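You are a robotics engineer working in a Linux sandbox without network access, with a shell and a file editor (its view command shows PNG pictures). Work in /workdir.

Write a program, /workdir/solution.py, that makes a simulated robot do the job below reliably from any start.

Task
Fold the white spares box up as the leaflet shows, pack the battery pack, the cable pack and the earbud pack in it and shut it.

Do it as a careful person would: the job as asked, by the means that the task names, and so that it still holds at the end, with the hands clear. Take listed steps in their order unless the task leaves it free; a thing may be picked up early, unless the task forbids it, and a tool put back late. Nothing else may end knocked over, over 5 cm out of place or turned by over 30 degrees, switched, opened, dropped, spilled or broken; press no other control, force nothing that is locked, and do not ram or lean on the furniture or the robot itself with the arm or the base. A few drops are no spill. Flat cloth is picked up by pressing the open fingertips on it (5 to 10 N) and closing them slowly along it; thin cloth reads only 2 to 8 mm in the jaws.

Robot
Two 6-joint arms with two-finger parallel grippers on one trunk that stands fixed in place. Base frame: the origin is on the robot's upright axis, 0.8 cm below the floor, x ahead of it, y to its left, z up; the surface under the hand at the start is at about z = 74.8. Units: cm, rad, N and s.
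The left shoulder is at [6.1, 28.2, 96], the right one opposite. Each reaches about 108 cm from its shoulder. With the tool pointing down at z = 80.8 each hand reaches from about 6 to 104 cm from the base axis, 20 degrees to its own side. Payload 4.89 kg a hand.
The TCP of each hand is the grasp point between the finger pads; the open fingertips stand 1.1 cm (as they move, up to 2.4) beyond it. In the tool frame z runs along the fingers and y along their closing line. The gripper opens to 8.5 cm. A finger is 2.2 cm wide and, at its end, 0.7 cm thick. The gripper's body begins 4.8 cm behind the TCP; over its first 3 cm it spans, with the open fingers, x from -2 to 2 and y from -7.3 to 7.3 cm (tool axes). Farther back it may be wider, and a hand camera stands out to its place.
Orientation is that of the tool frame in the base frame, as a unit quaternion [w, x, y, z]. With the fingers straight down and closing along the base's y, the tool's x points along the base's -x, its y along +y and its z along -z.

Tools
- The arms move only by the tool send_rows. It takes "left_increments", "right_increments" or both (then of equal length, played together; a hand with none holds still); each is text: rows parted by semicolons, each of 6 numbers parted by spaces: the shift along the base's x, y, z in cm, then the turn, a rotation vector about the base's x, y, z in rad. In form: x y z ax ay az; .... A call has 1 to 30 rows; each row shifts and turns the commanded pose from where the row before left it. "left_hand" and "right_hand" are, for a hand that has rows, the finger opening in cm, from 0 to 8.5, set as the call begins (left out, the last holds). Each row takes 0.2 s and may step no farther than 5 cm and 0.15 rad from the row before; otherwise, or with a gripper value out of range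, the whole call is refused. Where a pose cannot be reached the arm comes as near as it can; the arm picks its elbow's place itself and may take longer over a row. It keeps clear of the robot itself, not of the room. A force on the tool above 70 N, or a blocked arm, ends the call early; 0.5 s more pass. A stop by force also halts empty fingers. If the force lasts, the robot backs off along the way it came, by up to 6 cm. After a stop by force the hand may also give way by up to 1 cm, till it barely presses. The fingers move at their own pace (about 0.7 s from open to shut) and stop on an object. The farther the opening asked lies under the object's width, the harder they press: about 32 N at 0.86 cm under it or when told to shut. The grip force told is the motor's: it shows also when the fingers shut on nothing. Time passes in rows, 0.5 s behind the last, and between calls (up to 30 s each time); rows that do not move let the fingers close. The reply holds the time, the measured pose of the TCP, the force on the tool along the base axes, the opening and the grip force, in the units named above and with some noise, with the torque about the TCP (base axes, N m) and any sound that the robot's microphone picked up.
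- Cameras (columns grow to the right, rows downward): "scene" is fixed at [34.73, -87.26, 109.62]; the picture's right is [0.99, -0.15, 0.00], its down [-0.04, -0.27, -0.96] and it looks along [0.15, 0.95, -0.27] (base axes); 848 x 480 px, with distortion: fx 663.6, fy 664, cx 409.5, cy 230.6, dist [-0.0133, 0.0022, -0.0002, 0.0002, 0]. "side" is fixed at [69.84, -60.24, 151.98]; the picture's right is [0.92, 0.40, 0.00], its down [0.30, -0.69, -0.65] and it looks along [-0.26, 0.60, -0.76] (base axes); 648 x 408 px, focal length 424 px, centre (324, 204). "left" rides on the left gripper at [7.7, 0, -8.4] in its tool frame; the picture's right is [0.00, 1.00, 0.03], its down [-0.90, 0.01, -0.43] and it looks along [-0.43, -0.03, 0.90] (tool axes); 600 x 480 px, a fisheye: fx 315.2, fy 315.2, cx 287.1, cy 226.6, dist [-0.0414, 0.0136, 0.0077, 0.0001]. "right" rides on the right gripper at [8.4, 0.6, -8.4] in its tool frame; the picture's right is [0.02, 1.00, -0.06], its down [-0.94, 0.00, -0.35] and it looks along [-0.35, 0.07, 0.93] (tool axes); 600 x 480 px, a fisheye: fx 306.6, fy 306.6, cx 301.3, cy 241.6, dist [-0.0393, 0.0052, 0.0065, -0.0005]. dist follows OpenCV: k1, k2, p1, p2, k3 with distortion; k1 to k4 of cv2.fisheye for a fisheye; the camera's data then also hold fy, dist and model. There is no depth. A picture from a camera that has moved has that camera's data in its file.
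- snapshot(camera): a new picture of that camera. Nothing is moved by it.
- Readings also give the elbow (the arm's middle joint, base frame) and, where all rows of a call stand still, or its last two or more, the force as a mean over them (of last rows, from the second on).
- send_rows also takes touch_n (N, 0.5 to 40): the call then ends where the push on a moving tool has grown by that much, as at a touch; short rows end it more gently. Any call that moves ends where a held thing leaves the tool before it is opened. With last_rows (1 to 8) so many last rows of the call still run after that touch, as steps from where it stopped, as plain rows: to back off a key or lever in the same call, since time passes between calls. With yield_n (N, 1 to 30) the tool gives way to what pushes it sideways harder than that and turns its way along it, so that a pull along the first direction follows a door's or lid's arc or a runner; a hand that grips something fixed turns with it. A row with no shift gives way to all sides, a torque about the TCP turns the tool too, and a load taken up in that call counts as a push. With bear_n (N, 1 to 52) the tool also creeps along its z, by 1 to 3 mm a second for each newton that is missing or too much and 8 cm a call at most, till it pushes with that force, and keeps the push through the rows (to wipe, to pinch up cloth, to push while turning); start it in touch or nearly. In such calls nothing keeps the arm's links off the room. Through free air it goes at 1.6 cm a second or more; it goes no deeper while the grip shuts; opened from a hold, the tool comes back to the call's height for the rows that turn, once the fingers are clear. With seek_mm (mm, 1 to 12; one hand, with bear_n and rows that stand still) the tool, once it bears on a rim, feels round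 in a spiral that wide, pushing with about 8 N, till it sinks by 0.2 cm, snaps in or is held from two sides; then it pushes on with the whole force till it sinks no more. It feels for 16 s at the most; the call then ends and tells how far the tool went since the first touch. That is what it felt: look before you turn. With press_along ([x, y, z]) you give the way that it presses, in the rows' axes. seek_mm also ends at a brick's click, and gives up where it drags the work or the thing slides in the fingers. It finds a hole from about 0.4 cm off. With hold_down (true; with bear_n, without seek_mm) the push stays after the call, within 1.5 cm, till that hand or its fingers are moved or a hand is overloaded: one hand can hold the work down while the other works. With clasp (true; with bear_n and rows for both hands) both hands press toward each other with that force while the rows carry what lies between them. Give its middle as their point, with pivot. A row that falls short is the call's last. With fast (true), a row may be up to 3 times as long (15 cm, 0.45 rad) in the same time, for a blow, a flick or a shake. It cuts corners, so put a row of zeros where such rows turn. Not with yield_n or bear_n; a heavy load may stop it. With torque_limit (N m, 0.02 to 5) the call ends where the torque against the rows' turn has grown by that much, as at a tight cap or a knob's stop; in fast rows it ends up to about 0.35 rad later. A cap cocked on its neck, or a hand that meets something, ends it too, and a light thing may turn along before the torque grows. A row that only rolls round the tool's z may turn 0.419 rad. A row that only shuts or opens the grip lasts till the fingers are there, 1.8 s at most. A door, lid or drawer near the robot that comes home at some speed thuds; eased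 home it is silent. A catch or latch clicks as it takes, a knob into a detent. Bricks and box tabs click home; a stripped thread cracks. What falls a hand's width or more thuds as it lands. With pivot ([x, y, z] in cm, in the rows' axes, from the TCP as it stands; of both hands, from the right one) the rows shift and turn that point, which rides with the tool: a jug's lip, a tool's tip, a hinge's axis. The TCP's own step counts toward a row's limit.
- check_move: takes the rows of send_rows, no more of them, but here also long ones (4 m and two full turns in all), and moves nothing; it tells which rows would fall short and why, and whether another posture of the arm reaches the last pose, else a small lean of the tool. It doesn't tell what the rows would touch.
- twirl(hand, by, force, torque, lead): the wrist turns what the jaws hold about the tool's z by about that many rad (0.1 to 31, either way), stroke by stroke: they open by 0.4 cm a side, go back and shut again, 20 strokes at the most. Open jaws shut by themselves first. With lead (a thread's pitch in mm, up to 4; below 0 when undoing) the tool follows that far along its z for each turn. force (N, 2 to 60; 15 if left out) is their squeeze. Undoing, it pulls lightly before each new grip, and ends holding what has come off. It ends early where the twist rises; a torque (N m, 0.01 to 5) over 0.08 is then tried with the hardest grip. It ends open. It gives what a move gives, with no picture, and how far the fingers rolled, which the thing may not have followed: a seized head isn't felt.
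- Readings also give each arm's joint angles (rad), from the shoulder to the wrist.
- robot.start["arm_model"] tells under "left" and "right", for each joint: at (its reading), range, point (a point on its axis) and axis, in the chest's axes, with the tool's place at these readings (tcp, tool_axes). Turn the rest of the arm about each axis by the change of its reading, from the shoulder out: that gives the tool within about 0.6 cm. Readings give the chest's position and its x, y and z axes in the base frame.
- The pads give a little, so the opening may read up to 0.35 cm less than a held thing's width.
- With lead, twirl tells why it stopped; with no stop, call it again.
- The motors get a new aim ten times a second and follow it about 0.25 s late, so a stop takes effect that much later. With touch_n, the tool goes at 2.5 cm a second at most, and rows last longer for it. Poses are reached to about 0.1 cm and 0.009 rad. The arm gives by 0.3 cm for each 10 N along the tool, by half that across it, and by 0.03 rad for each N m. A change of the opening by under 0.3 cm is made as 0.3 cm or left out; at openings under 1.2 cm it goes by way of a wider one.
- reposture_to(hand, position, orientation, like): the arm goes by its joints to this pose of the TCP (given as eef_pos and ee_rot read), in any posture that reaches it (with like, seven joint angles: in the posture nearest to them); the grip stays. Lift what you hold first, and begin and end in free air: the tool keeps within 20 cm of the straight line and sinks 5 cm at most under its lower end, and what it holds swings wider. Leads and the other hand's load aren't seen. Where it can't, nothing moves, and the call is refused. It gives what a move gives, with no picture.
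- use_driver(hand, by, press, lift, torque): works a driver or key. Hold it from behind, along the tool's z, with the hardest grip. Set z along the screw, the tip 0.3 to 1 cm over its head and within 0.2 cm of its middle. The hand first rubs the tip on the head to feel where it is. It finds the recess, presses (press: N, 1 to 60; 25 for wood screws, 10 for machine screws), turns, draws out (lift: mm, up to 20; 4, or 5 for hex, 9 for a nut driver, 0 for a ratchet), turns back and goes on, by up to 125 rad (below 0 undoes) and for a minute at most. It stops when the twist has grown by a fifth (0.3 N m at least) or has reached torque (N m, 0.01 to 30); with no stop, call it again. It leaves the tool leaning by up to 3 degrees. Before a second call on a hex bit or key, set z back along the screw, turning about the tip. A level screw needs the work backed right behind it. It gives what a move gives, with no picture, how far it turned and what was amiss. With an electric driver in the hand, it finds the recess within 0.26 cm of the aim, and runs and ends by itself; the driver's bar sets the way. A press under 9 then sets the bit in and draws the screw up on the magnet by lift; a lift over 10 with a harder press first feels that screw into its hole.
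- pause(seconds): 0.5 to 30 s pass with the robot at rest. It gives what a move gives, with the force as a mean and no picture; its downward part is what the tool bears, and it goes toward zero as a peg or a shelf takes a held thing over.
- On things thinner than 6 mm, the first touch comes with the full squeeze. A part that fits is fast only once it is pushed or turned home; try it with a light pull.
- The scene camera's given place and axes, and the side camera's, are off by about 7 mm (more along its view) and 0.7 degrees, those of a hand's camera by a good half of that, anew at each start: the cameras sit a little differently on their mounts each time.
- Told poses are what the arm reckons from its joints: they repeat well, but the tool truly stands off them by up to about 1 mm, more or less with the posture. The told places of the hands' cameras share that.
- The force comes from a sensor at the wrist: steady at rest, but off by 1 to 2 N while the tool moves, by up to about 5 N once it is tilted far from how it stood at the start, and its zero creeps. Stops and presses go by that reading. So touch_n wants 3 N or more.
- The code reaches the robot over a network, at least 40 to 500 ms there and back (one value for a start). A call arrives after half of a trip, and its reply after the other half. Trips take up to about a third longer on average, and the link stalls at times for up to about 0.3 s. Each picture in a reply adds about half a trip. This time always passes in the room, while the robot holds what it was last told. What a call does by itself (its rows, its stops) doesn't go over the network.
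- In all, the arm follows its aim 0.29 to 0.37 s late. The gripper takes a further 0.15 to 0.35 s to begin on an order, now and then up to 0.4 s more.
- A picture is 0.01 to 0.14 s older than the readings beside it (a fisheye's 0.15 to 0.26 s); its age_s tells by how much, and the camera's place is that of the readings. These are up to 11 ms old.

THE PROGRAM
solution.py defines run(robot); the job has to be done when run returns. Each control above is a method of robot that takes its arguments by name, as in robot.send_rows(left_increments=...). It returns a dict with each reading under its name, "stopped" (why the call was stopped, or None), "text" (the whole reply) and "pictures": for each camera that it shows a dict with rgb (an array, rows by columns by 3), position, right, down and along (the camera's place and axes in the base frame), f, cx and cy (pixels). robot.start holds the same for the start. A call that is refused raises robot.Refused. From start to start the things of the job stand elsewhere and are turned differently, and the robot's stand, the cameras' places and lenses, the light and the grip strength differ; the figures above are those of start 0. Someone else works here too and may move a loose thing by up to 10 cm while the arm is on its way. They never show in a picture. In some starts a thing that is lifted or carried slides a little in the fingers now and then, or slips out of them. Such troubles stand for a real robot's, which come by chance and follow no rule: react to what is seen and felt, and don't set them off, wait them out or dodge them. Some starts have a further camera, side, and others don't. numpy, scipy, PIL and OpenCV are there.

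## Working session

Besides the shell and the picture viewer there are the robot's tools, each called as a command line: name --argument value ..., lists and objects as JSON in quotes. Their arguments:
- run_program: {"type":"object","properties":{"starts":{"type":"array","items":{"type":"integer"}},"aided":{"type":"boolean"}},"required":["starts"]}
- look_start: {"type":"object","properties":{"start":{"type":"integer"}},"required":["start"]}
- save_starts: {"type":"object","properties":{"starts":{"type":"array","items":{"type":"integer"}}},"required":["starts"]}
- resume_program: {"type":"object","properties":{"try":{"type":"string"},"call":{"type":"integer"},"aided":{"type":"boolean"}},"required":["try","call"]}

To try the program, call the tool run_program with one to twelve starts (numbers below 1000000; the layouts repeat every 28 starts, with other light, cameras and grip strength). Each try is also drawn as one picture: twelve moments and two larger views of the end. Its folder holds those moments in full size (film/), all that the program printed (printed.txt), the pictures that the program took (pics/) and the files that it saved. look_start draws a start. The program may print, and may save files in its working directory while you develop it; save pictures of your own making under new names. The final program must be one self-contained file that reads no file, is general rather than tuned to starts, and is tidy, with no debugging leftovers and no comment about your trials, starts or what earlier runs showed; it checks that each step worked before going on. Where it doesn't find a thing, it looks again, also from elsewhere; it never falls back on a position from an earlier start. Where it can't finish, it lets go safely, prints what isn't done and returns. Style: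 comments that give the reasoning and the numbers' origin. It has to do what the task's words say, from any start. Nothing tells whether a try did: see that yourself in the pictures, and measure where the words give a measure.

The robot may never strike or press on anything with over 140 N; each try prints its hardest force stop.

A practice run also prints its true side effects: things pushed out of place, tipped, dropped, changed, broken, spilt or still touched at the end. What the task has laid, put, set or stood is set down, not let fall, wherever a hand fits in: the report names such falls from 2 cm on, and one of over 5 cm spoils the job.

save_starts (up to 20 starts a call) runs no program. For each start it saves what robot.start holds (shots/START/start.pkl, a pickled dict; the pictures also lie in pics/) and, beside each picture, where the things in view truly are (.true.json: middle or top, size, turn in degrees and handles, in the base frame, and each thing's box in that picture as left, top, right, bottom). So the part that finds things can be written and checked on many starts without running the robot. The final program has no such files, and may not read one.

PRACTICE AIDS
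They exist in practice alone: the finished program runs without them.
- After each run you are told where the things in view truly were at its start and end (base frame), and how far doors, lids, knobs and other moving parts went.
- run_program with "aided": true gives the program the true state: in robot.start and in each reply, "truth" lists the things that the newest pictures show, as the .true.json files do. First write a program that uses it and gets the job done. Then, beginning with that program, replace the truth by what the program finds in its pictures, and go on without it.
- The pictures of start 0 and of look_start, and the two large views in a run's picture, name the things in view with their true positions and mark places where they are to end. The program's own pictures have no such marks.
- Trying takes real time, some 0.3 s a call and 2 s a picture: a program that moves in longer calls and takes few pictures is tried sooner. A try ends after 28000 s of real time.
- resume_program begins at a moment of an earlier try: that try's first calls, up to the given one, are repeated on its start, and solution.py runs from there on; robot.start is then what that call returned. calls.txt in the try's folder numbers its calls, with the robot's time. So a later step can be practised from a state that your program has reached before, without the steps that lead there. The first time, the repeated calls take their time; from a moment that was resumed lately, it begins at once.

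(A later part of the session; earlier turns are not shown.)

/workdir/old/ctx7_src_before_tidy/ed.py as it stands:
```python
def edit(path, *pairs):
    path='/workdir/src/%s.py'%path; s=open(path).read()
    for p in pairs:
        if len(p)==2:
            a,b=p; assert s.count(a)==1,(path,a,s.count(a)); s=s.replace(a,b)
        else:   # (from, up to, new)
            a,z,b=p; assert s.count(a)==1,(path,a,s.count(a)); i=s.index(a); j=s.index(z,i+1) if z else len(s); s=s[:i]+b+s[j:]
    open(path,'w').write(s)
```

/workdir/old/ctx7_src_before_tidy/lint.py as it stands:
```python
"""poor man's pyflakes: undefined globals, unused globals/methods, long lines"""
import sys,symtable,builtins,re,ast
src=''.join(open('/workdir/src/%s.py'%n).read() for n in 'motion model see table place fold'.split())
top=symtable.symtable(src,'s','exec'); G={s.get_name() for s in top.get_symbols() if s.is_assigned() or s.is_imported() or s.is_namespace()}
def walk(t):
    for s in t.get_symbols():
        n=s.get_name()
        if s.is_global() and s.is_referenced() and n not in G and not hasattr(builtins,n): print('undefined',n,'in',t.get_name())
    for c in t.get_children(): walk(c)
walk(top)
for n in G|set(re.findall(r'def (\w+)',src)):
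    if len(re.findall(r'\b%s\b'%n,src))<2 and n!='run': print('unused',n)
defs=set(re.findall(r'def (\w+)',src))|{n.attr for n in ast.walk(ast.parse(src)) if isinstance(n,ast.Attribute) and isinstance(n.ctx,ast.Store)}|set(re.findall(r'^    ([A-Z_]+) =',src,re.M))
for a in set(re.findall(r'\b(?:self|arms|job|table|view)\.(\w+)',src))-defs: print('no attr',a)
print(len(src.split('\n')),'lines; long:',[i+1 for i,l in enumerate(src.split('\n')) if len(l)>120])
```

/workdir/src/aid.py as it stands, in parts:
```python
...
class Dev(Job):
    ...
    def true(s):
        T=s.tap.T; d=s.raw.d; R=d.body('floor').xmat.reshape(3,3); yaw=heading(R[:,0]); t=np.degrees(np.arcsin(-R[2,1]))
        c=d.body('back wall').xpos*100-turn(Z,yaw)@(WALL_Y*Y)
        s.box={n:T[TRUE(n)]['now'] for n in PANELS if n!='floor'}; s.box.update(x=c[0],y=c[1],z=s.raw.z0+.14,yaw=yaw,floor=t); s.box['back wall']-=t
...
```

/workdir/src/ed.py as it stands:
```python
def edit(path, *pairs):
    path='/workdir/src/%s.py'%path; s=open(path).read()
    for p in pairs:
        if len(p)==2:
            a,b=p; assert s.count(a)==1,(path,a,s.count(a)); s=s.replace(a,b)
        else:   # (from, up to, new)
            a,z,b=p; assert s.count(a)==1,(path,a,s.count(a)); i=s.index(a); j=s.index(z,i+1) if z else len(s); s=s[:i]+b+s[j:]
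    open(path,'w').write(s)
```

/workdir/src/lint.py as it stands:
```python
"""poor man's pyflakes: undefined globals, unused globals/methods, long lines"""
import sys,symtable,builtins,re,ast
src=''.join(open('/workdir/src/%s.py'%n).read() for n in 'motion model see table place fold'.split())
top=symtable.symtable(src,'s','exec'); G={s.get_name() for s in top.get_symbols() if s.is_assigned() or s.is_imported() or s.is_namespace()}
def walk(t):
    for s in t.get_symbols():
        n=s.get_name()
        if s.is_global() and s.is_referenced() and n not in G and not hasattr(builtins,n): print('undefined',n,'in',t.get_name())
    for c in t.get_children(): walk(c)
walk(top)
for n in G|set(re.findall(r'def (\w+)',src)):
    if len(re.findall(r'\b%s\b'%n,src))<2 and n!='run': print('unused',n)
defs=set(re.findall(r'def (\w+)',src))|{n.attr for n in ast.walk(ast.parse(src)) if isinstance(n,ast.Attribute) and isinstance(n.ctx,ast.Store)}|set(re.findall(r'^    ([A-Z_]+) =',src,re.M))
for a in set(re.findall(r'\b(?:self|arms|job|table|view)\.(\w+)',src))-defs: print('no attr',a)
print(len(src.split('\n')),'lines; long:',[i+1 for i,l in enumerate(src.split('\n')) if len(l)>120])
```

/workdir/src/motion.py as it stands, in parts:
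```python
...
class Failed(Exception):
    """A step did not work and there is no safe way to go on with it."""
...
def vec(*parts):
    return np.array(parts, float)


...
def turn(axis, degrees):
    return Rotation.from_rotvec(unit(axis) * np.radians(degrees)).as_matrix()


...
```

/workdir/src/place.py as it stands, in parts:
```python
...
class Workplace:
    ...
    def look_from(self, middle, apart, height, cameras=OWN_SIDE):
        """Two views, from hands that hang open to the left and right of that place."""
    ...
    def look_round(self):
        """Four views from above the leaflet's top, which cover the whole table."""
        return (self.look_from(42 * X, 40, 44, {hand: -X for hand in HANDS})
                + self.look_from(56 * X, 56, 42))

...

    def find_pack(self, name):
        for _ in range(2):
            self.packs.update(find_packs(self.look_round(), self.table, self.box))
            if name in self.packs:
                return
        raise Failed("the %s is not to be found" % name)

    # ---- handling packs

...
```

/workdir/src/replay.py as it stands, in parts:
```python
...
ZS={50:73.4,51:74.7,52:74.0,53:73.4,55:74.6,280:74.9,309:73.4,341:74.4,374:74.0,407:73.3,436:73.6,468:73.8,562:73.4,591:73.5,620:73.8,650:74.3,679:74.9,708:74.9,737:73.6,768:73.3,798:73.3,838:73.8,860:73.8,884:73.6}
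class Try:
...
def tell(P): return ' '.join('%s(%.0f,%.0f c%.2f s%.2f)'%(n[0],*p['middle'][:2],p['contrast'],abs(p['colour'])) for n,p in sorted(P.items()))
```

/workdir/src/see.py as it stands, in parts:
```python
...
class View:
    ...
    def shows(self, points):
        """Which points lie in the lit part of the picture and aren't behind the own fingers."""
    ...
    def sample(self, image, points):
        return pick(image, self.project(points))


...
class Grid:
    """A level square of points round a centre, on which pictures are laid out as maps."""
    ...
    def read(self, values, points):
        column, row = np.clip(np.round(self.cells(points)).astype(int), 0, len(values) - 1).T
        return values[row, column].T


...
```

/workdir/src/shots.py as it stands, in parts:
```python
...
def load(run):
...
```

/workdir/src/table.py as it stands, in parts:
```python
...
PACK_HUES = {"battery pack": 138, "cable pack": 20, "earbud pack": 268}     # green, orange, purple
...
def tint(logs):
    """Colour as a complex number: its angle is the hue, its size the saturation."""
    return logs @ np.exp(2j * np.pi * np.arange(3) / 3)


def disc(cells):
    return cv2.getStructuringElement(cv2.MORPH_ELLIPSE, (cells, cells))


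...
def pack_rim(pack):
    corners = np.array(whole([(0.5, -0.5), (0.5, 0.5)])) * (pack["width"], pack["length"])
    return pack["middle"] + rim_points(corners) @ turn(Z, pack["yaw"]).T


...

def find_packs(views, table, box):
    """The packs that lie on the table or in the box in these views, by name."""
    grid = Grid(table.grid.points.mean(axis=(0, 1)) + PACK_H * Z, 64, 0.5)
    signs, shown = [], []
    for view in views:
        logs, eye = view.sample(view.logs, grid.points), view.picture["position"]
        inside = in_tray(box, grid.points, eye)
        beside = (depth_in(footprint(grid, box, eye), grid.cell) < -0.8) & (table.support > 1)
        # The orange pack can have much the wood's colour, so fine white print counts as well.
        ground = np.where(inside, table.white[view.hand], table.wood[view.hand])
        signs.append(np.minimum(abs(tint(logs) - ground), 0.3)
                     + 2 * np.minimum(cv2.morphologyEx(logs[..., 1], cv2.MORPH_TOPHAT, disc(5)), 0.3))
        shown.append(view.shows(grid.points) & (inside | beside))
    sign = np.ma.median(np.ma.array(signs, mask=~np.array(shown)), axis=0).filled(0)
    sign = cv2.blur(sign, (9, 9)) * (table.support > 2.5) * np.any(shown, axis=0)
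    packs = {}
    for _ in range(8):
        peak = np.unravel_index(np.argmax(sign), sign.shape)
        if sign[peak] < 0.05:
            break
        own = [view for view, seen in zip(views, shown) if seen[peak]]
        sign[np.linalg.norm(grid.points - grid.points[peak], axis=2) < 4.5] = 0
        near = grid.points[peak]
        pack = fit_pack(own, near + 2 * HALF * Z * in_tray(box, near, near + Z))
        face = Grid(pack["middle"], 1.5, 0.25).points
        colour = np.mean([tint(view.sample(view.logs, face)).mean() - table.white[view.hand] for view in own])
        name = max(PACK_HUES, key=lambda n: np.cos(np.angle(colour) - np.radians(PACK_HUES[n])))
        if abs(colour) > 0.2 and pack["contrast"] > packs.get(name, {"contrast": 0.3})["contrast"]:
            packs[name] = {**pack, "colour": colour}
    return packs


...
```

View /workdir/v/a.png

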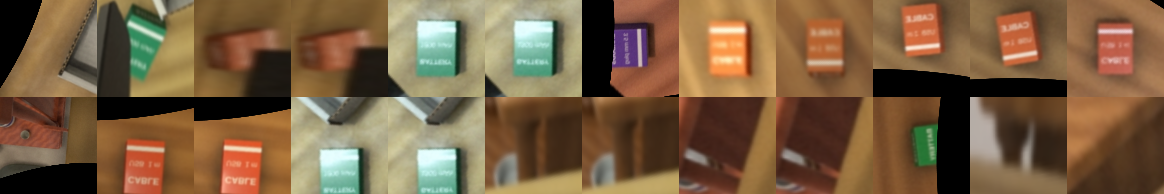

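```bash
cd /workdir/src && cp table.py ../old/table_v2.py && python3 - <<'EOF'
from ed import edit
edit('table', ('def find_packs(views, table, box):', '''def read_face(views, table, pack):
    """The colour of a pack's top, and how much white print is on it (0.1 to 0.5; wood grain has 0.03)."""
    points, centre = Grid(pack["middle"], 5, 0.125).points, Grid(pack["middle"], 1.5, 0.25).points
    off = abs((points - pack["middle"]) @ turn(Z, pack["yaw"]))
    face = (off[..., 0] < pack["width"] / 2 - 0.4) & (off[..., 1] < pack["length"] / 2 - 0.3)
    colours = [tint(view.sample(view.logs, centre)).mean() - table.white[view.hand] for view in views]
    prints = [cv2.morphologyEx(view.sample(view.logs, points).min(axis=2), cv2.MORPH_TOPHAT, disc(13))[face].mean()
              for view in views]
    return np.mean(colours), np.median(prints)


def find_packs(views, table, box):'''),
('''        shown.append(view.shows(grid.points) & (inside | beside))
''','''        shown.append(view.shows(grid.points) & (inside | beside) & (np.linalg.norm(grid.points - eye, axis=2) < 85))
'''),
('''        face = Grid(pack["middle"], 1.5, 0.25).points
        colour = np.mean''','''    return packs
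''','''        # A fit that strays from the peak has caught on something else: a finger, or the table's edge.
        own = [view for view in own if view.shows(pack_rim(pack)).mean() > 0.6]
        if own and np.linalg.norm(pack["middle"] - near) < 3:
            colour, lettering = read_face(own, table, pack)
            name = max(PACK_HUES, key=lambda n: np.cos(np.angle(colour) - np.radians(PACK_HUES[n])))
            merit = pack["contrast"] + 4 * min(lettering, 0.25)     # clear edges will do, or clear print
            if abs(colour) > 0.15 and merit > packs.get(name, {"merit": 0.75})["merit"]:
                packs[name] = {**pack, "colour": colour, "merit": merit}
'''))
edit('place', ('''    def find_pack(self, name):
''','''        raise Failed("the %s is not to be found" % name)''','''    def find_pack(self, name):
        """Search the whole table from high up, and then either half of it from nearer by."""
        for y in (0, 26, -26, 0):
            views = self.look_from(vec(self.box["x"], y), 30, 32) if y else self.look_round()
            self.packs.update(find_packs(views, self.table, self.box))
            if name in self.packs:
                return
'''))
EOF
python3 lint.py; cat > t12.py <<'EOF'
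from replay import *
import multiprocessing as mp
cv2.setNumThreads(1)
OLD=dict(G); exec(open('/workdir/old/table_v2.py').read(),OLD); TRUE=pickle.load(open('/workdir/v/true.pkl','rb'))
def job(n):
    t=Try(n); out=[]; M=[]; gs=pickle.load(open('/workdir/v/groups%d.pkl'%n,'rb'))
    gs+=[(a+b,box) for (a,box),(b,_) in zip(gs[2:],gs[3:]) if len(a+b)==4 and min(t.view(k).picture['position'][2] for k in (a[0],b[0]))>118]
    for g,b in gs:
        V=[t.view(k) for k in g]; P=find_packs(V,t.table,b); O=OLD['find_packs'](V,t.table,b)
        for k in PACK_HUES:
            ok=lambda Q:k in Q and any(np.linalg.norm(Q[k]['middle'][:2]-p)<2.5 for p in TRUE[n][k])
            if k in P: M.append((len(g),P[k]['merit'],ok(P)))
            if k in P and (not ok(P) or P[k]['merit']<1.15): out.append('%d %d/%d %s %s m%.2f'%(n,g[0],len(g),'weak' if ok(P) else 'FALSE',tell({k:P[k]}),P[k]['merit']))
            if not ok(P) and (ok(O) or len(g)>2): out.append('%d %d/%d lost %s'%(n,g[0],len(g),tell({k:O[k]}) if k in O else k))
            if k in O and not ok(O): M.append((0,0,False))
    return out,M
if __name__=='__main__':
    with mp.Pool(2) as p: R=p.map(job,ZS,1)
    print('\n'.join(sum((r[0] for r in R),[]))); M=np.array(sum((r[1] for r in R),[]))
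    print('old false',(M[:,0]==0).sum()); [print(k,(M[:,0]==k).sum(),np.percentile(M[M[:,0]==k,1],[0,3,10,50])) for k in (1,2,4,6)]
EOF
OMP_NUM_THREADS=1 OPENBLAS_NUM_THREADS=1 python3 t12.py
```

```text
1557 lines; long: []
50 409/2 FALSE c(62,-31 c0.23 s0.67) m0.76
50 409/2 lost c(62,-27 c0.32 s0.75)
50 435/2 FALSE c(62,-31 c0.25 s0.68) m0.79
50 435/2 lost c(62,-27 c0.38 s0.75)
52 406/1 weak e(39,19 c0.48 s0.25) m0.82
309 4/6 weak c(68,30 c0.52 s0.61) m0.91
309 387/2 weak c(69,30 c0.28 s0.58) m0.77
309 395/1 lost c(68,30 c1.57 s0.62)
309 412/2 lost c(68,29 c0.52 s0.50)
309 440/2 lost c(73,30 c0.76 s0.52)
309 445/1 lost e(64,-33 c0.84 s0.42)
309 454/2 lost c(74,30 c0.60 s0.51)
309 544/2 FALSE c(42,-10 c0.27 s0.26) m0.97
341 463/1 lost e(53,46 c1.30 s0.51)
341 561/2 FALSE c(26,-6 c0.28 s0.33) m0.79
468 410/2 FALSE b(49,36 c0.32 s0.54) m0.91
562 449/1 lost b(36,16 c0.59 s0.58)
650 384/2 weak c(64,-32 c0.14 s0.56) m0.87
650 409/2 weak c(64,-31 c0.16 s0.62) m0.99
708 410/1 lost b(54,3 c1.80 s0.49)
737 464/1 lost e(60,24 c1.24 s0.57)
768 5/6 weak e(33,-16 c0.52 s0.18) m1.11
768 453/2 lost c(61,40 c0.48 s0.61)
768 485/1 weak c(37,-12 c0.93 s0.45) m1.10
768 489/2 lost c(61,41 c0.65 s0.61)
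798 5/4 weak c(38,11 c0.63 s0.51) m1.09
798 443/2 weak b(37,-38 c0.19 s0.31) m0.83
860 427/2 lost b(49,39 c0.48 s0.54)
884 654/2 FALSE c(62,3 c0.46 s0.17) m0.78
old false 36
1 113 [0.82 1.74 2.09 2.69]
2 299 [0.76 0.99 1.62 2.17]
4 78 [1.09 1.26 1.47 1.79]
6 72 [0.91 1.36 1.52 1.88]
```

```bash
cd /workdir; wc -l src/*.py; cat mkfinal
```

```text
   104 src/aid.py
    24 src/cam.py
     8 src/ed.py
   639 src/fold.py
     8 src/lastlook.py
    15 src/lint.py
    16 src/local.py
    77 src/model.py
   219 src/motion.py
   283 src/place.py
    32 src/replay.py
    11 src/s1.py
   168 src/see.py
     9 src/sheet2.py
    28 src/shots.py
    15 src/show.py
   229 src/sim.py
    16 src/t1.py
    30 src/t10.py
    13 src/t11.py
    20 src/t12.py
    13 src/t2.py
    12 src/t3.py
    13 src/t4.py
    16 src/t5.py
    11 src/t6.py
     6 src/t7.py
     4 src/t8.py
    45 src/t9.py
   170 src/table.py
    51 src/x2_proven_lid.py
  2305 total
#!/bin/sh
cd /workdir; cat src/motion.py src/model.py src/see.py src/table.py src/place.py src/fold.py > solution.py
```

```bash
cd /workdir; cat src/table.py; cat src/t12.py; cat src/replay.py
```

```text
# ---------------------------------------------------------------- the table and the packs

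PACK_HUES = {"battery pack": 138, "cable pack": 20, "earbud pack": 268}     # green, orange, purple
PACK_H, PACK_WIDTHS, PACK_LENGTHS = 1.6, (3.8, 5.3), (4.9, 7.5)             # with a margin for their spread


def tint(logs):
    """Colour as a complex number: its angle is the hue, its size the saturation."""
    return logs @ np.exp(2j * np.pi * np.arange(3) / 3)


def disc(cells):
    return cv2.getStructuringElement(cv2.MORPH_ELLIPSE, (cells, cells))


def depth_in(mask, cell):
    """How far each cell lies inside the mask, in cm; below zero outside of it."""
    inside, outside = (cv2.distanceTransform(m.astype(np.uint8), cv2.DIST_L2, 5) for m in (mask, ~mask))
    return (inside - outside) * cell


def footprint(grid, box, eye=None):
    """The cells that the box covers, as seen from straight above or from that eye."""
    rims = card_rims(box)
    if eye is not None:
        rims = eye + (rims - eye) * (grid.corner[2] - eye[2]) / (rims - eye)[..., 2:]
    return silhouette(grid.cells(rims), grid.points.shape[:2]) > 0


class Table:
    """Where the table's top is free, and what stands in the way, from views of the flat blank."""

    def __init__(self, views, box):
        self.grid = grid = Grid(frame_of(box)[0] - HALF * Z, 64, 0.5)
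        blank = depth_in(footprint(grid, box), grid.cell)
        tints = np.array([tint(view.sample(view.logs, grid.points)) for view in views])
        shown = np.array([view.shows(grid.points) for view in views])
        self.white, self.wood = {}, {}
        for hand in HANDS:
            own = np.array([view.hand == hand for view in views])
            for colour, zone in ((self.white, blank > 1), (self.wood, (blank < -1.5) & (blank > -8))):
                seen = tints[own][shown[own] & zone]
                colour[hand] = np.median(seen.real) + 1j * np.median(seen.imag)
            tints[own] = (tints[own] - self.white[hand]) / (self.wood[hand] - self.white[hand])
        # Now card reads 0 and wood 1. Glare and lower furniture shift between views, so they vote.
        votes = (shown & (tints.real > 0.55) & (abs(tints.imag) < 0.25)).sum(axis=0)
        wood = cv2.morphologyEx(np.uint8(votes > np.maximum(1, 0.55 * shown.sum(axis=0))), cv2.MORPH_OPEN, disc(7))
        _, parts = cv2.connectedComponents(wood | (blank > -2))
        wood &= parts == parts[blank > 0][0]
        hull = cv2.fillConvexPoly(np.zeros_like(wood), cv2.convexHull(cv2.findNonZero(wood)), 1)
        # Closing gaps of 10 cm takes in the packs, but not the leaflet.
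        top = cv2.morphologyEx(wood | (hull & (blank > -1)), cv2.MORPH_CLOSE, disc(21)) > 0
        self.support = depth_in(top, grid.cell)
        # Card may hang over the near edge, as far as the robot's own bench, which ends at x = 15.
        before_edge = top.any(axis=1)[:, None] & (np.cumsum(top, axis=1) == 0) & (grid.points[..., 0] > 15)
        self.room = depth_in(top | before_edge, grid.cell)

    def support_at(self, points):
        return self.grid.read(self.support, points)

    def room_at(self, points):
        return self.grid.read(self.room, points)


def fit_pack(views, near):
    """The pack-sized rectangle with the clearest edges round `near`, a point on a pack's top.

    Returns a dict: its middle, the direction `across` it, width, length, and the contrast of
    its faintest edge.
    """
    steps = np.arange(-6, 6.01, 0.125)
    span = steps[None, :] - steps[:, None]

    def best_pair(middle, along, beside, sizes):
        low, high = 0, 0
        points = middle + steps[None, :, None] * along + steps[abs(steps) < 1.9, None, None] * beside
        for view in views:
            # Opening wipes out the lines of white print, which are under 1.5 cm high.
            plain = cv2.morphologyEx(view.sample(view.logs, points), cv2.MORPH_OPEN, disc(13))
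            profile = np.linalg.norm(np.gradient(plain.mean(axis=0), steps, axis=0), axis=1)
            # A face that is turned to the camera also shows its foot, nearer to the camera.
            eye = view.picture["position"] - middle
            foot = steps + (eye @ along - steps) * PACK_H / (eye[2] + PACK_H)
            low += np.sqrt(profile * np.interp(np.minimum(steps, foot), steps, profile)) / len(views)
            high += np.sqrt(profile * np.interp(np.maximum(steps, foot), steps, profile)) / len(views)
        pairs = np.outer(low, high) * (span > sizes[0]) * (span < sizes[1])
        i, j = np.unravel_index(np.argmax(pairs), pairs.shape)
        return along * (steps[i] + steps[j]) / 2, span[i, j], [low[i], high[j]]

    def rectangle(middle, yaw):
        across, along = swing(X, Y, yaw), swing(Y, -X, yaw)
        aside, width, sides = best_pair(middle, across, along, PACK_WIDTHS)
        ahead, length, ends = best_pair(middle + aside, along, across, PACK_LENGTHS)
        return dict(middle=middle + aside + ahead, yaw=yaw, across=across, width=width, length=length,
                    contrast=min(sides + ends), score=np.prod(sides + ends))

    pack = dict(middle=near, yaw=0)
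    for turns in (np.arange(0, 180, 10), np.arange(-8, 9, 2)):
        pack = max((rectangle(pack["middle"], pack["yaw"] + by) for by in turns), key=lambda p: p["score"])
    return pack


def pack_rim(pack):
    corners = np.array(whole([(0.5, -0.5), (0.5, 0.5)])) * (pack["width"], pack["length"])
    return pack["middle"] + rim_points(corners) @ turn(Z, pack["yaw"]).T


def in_tray(box, points, eye):
    """Which of these points, at a pack's height, lie in the box and are seen over its walls."""
    at_rim = points + (eye - points) * (WALL_H - PACK_H) / (eye - points)[..., 2:]
    return np.all([(abs(in_box(box, p)[..., :2]) < (9.3, 4.3)).all(axis=-1) for p in (points, at_rim)], axis=0)


def read_face(views, table, pack):
    """The colour of a pack's top, and how much white print is on it (0.1 to 0.5; wood grain has 0.03)."""
    points, centre = Grid(pack["middle"], 5, 0.125).points, Grid(pack["middle"], 1.5, 0.25).points
    off = abs((points - pack["middle"]) @ turn(Z, pack["yaw"]))
    face = (off[..., 0] < pack["width"] / 2 - 0.4) & (off[..., 1] < pack["length"] / 2 - 0.3)
    colours = [tint(view.sample(view.logs, centre)).mean() - table.white[view.hand] for view in views]
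    prints = [cv2.morphologyEx(view.sample(view.logs, points).min(axis=2), cv2.MORPH_TOPHAT, disc(13))[face].mean()
              for view in views]
    return np.mean(colours), np.median(prints)


def find_packs(views, table, box):
    """The packs that lie on the table or in the box in these views, by name."""
    grid = Grid(table.grid.points.mean(axis=(0, 1)) + PACK_H * Z, 64, 0.5)
    signs, shown = [], []
    for view in views:
        logs, eye = view.sample(view.logs, grid.points), view.picture["position"]
        inside = in_tray(box, grid.points, eye)
        beside = (depth_in(footprint(grid, box, eye), grid.cell) < -0.8) & (table.support > 1)
        # The orange pack can have much the wood's colour, so fine white print counts as well.
        ground = np.where(inside, table.white[view.hand], table.wood[view.hand])
        signs.append(np.minimum(abs(tint(logs) - ground), 0.3)
                     + 2 * np.minimum(cv2.morphologyEx(logs[..., 1], cv2.MORPH_TOPHAT, disc(5)), 0.3))
        shown.append(view.shows(grid.points) & (inside | beside) & (np.linalg.norm(grid.points - eye, axis=2) < 85))
    sign = np.ma.median(np.ma.array(signs, mask=~np.array(shown)), axis=0).filled(0)
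    sign = cv2.blur(sign, (9, 9)) * (table.support > 2.5) * np.any(shown, axis=0)
    packs = {}
    for _ in range(8):
        peak = np.unravel_index(np.argmax(sign), sign.shape)
        if sign[peak] < 0.05:
            break
        own = [view for view, seen in zip(views, shown) if seen[peak]]
        sign[np.linalg.norm(grid.points - grid.points[peak], axis=2) < 4.5] = 0
        near = grid.points[peak]
        pack = fit_pack(own, near + 2 * HALF * Z * in_tray(box, near, near + Z))
        # A fit that strays from the peak has caught on something else: a finger, or the table's edge.
        own = [view for view in own if view.shows(pack_rim(pack)).mean() > 0.6]
        if own and np.linalg.norm(pack["middle"] - near) < 3:
            colour, lettering = read_face(own, table, pack)
            name = max(PACK_HUES, key=lambda n: np.cos(np.angle(colour) - np.radians(PACK_HUES[n])))
            merit = pack["contrast"] + 4 * min(lettering, 0.25)     # clear edges will do, or clear print
            if abs(colour) > 0.15 and merit > packs.get(name, {"merit": 0.75})["merit"]:
                packs[name] = {**pack, "colour": colour, "merit": merit}
    return packs


def find_patch(view, table, box, near, colour):
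    """The middle and size of the largest patch of a pack's colour round that point of the box frame."""
    points = Grid(near, 6, 0.2).points
    seen, white = tint(view.sample(view.logs, in_base(box, points))), table.white[view.hand]
    mask = np.uint8(abs(seen - white - colour) < np.minimum(abs(seen - white), abs(seen - table.wood[view.hand])))
    mask = cv2.morphologyEx(cv2.morphologyEx(mask, cv2.MORPH_CLOSE, disc(3)), cv2.MORPH_OPEN, disc(5))
    _, parts = cv2.connectedComponents(mask)
    patch = points[parts == np.argmax(np.bincount(parts.ravel(), mask.ravel()))]
    return (patch.min(axis=0) + patch.max(axis=0)) / 2, np.ptp(patch, axis=0)
from replay import *
import multiprocessing as mp
cv2.setNumThreads(1)
OLD=dict(G); exec(open('/workdir/old/table_v2.py').read(),OLD); TRUE=pickle.load(open('/workdir/v/true.pkl','rb'))
def job(n):
    t=Try(n); out=[]; M=[]; gs=pickle.load(open('/workdir/v/groups%d.pkl'%n,'rb'))
    gs+=[(a+b,box) for (a,box),(b,_) in zip(gs[2:],gs[3:]) if len(a+b)==4 and min(t.view(k).picture['position'][2] for k in (a[0],b[0]))>118]
    for g,b in gs:
        V=[t.view(k) for k in g]; P=find_packs(V,t.table,b); O=OLD['find_packs'](V,t.table,b)
        for k in PACK_HUES:
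            ok=lambda Q:k in Q and any(np.linalg.norm(Q[k]['middle'][:2]-p)<2.5 for p in TRUE[n][k])
            if k in P: M.append((len(g),P[k]['merit'],ok(P)))
            if k in P and (not ok(P) or P[k]['merit']<1.15): out.append('%d %d/%d %s %s m%.2f'%(n,g[0],len(g),'weak' if ok(P) else 'FALSE',tell({k:P[k]}),P[k]['merit']))
            if not ok(P) and (ok(O) or len(g)>2): out.append('%d %d/%d lost %s'%(n,g[0],len(g),tell({k:O[k]}) if k in O else k))
            if k in O and not ok(O): M.append((0,0,False))
    return out,M
if __name__=='__main__':
    with mp.Pool(2) as p: R=p.map(job,ZS,1)
    print('\n'.join(sum((r[0] for r in R),[]))); M=np.array(sum((r[1] for r in R),[]))
    print('old false',(M[:,0]==0).sum()); [print(k,(M[:,0]==k).sum(),np.percentile(M[M[:,0]==k,1],[0,3,10,50])) for k in (1,2,4,6)]
"""offline replay of the pack finder on the pictures of unaided tries"""
import sys,glob,json,pickle,os,cv2,numpy as np
G=globals(); exec(''.join(open('/workdir/src/%s.py'%n).read() for n in 'motion model see table place fold'.split()),G)
np.set_printoptions(precision=2,suppress=True,linewidth=160)
ZS={50:73.4,51:74.7,52:74.0,53:73.4,55:74.6,280:74.9,309:73.4,341:74.4,374:74.0,407:73.3,436:73.6,468:73.8,562:73.4,591:73.5,620:73.8,650:74.3,679:74.9,708:74.9,737:73.6,768:73.3,798:73.3,838:73.8,860:73.8,884:73.6}
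class Try:
    def __init__(s,n):
        s.d=d=[x for x in sorted(glob.glob('/workdir/runs/*_start%d'%n)) if not os.path.exists(x+'/log.txt')][0]; s.mounts={h:np.zeros(6) for h in HANDS}; s.rel={}
        s.files={int(os.path.basename(f)[:3]):f for f in sorted(glob.glob(d+'/pics/*.png')) if '/000_' not in f}; s.ids=list(s.files)
        V=s.V=[s.view(k) for k in s.ids[:6]]; c='/workdir/v/try%d.pkl'%n
        if os.path.exists(c):
            s.box0,m=pickle.load(open(c,'rb'))
            for h in HANDS: s.mounts[h][:]=m[h]
        else:
            loose=dict(x=3,y=3,yaw=10); b=dict(x=55,y=0,z=ZS[n],yaw=0)
            b,_=max((fit_box(V[:4],search_box(v,b,40,range(0,360,4)),loose) for v in V[:4]),key=lambda f:f[1])
            for _ in range(2): b,q=fit_box(V,b,loose,s.mounts.values())
            s.box0=b; pickle.dump((b,s.mounts),open(c,'wb'))
        s.table=Table(V[:4],s.box0); s.n=n
    def view(s,k):
        f=s.files[k]; h='left' if 'left' in f else 'right'; c={a:(np.array(v) if type(v)==list else v) for a,v in json.load(open(f[:-3]+'json')).items()}; c['rgb']=cv2.imread(f)[...,::-1]
        C=np.array([c['right'],c['down'],c['along']]).T
        if h not in s.rel: R=tool_axes(-Z,-X); s.rel[h]=(R.T@(c['position']-vec(42,0,118.5)-20*OWN_SIDE[h]),R.T@C)
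        R=C@s.rel[h][1].T
        return View(h,c,(c['position']-R@s.rel[h][0],R),8.5,s.mounts[h])
    def open_box(s):
        c='/workdir/v/open%d.pkl'%s.n
        if not os.path.exists(c):
            V=[s.view(k) for k in s.ids[-4:-2]]; b={**s.box0,**TRAY,'x':50,'y':0,'back wall':40,'left wing':99,'right wing':99,'flap':52}
            b,q=max((fit_box(V,search_box(v,b,20,range(-112,-76,4)),{'x':2,'y':2,'yaw':5,'back wall':20}) for v in V),key=lambda f:f[1]); pickle.dump(b,open(c,'wb'))
        return pickle.load(open(c,'rb'))
def tell(P): return ' '.join('%s(%.0f,%.0f c%.2f s%.2f)'%(n[0],*p['middle'][:2],p['contrast'],abs(p['colour'])) for n,p in sorted(P.items()))
```

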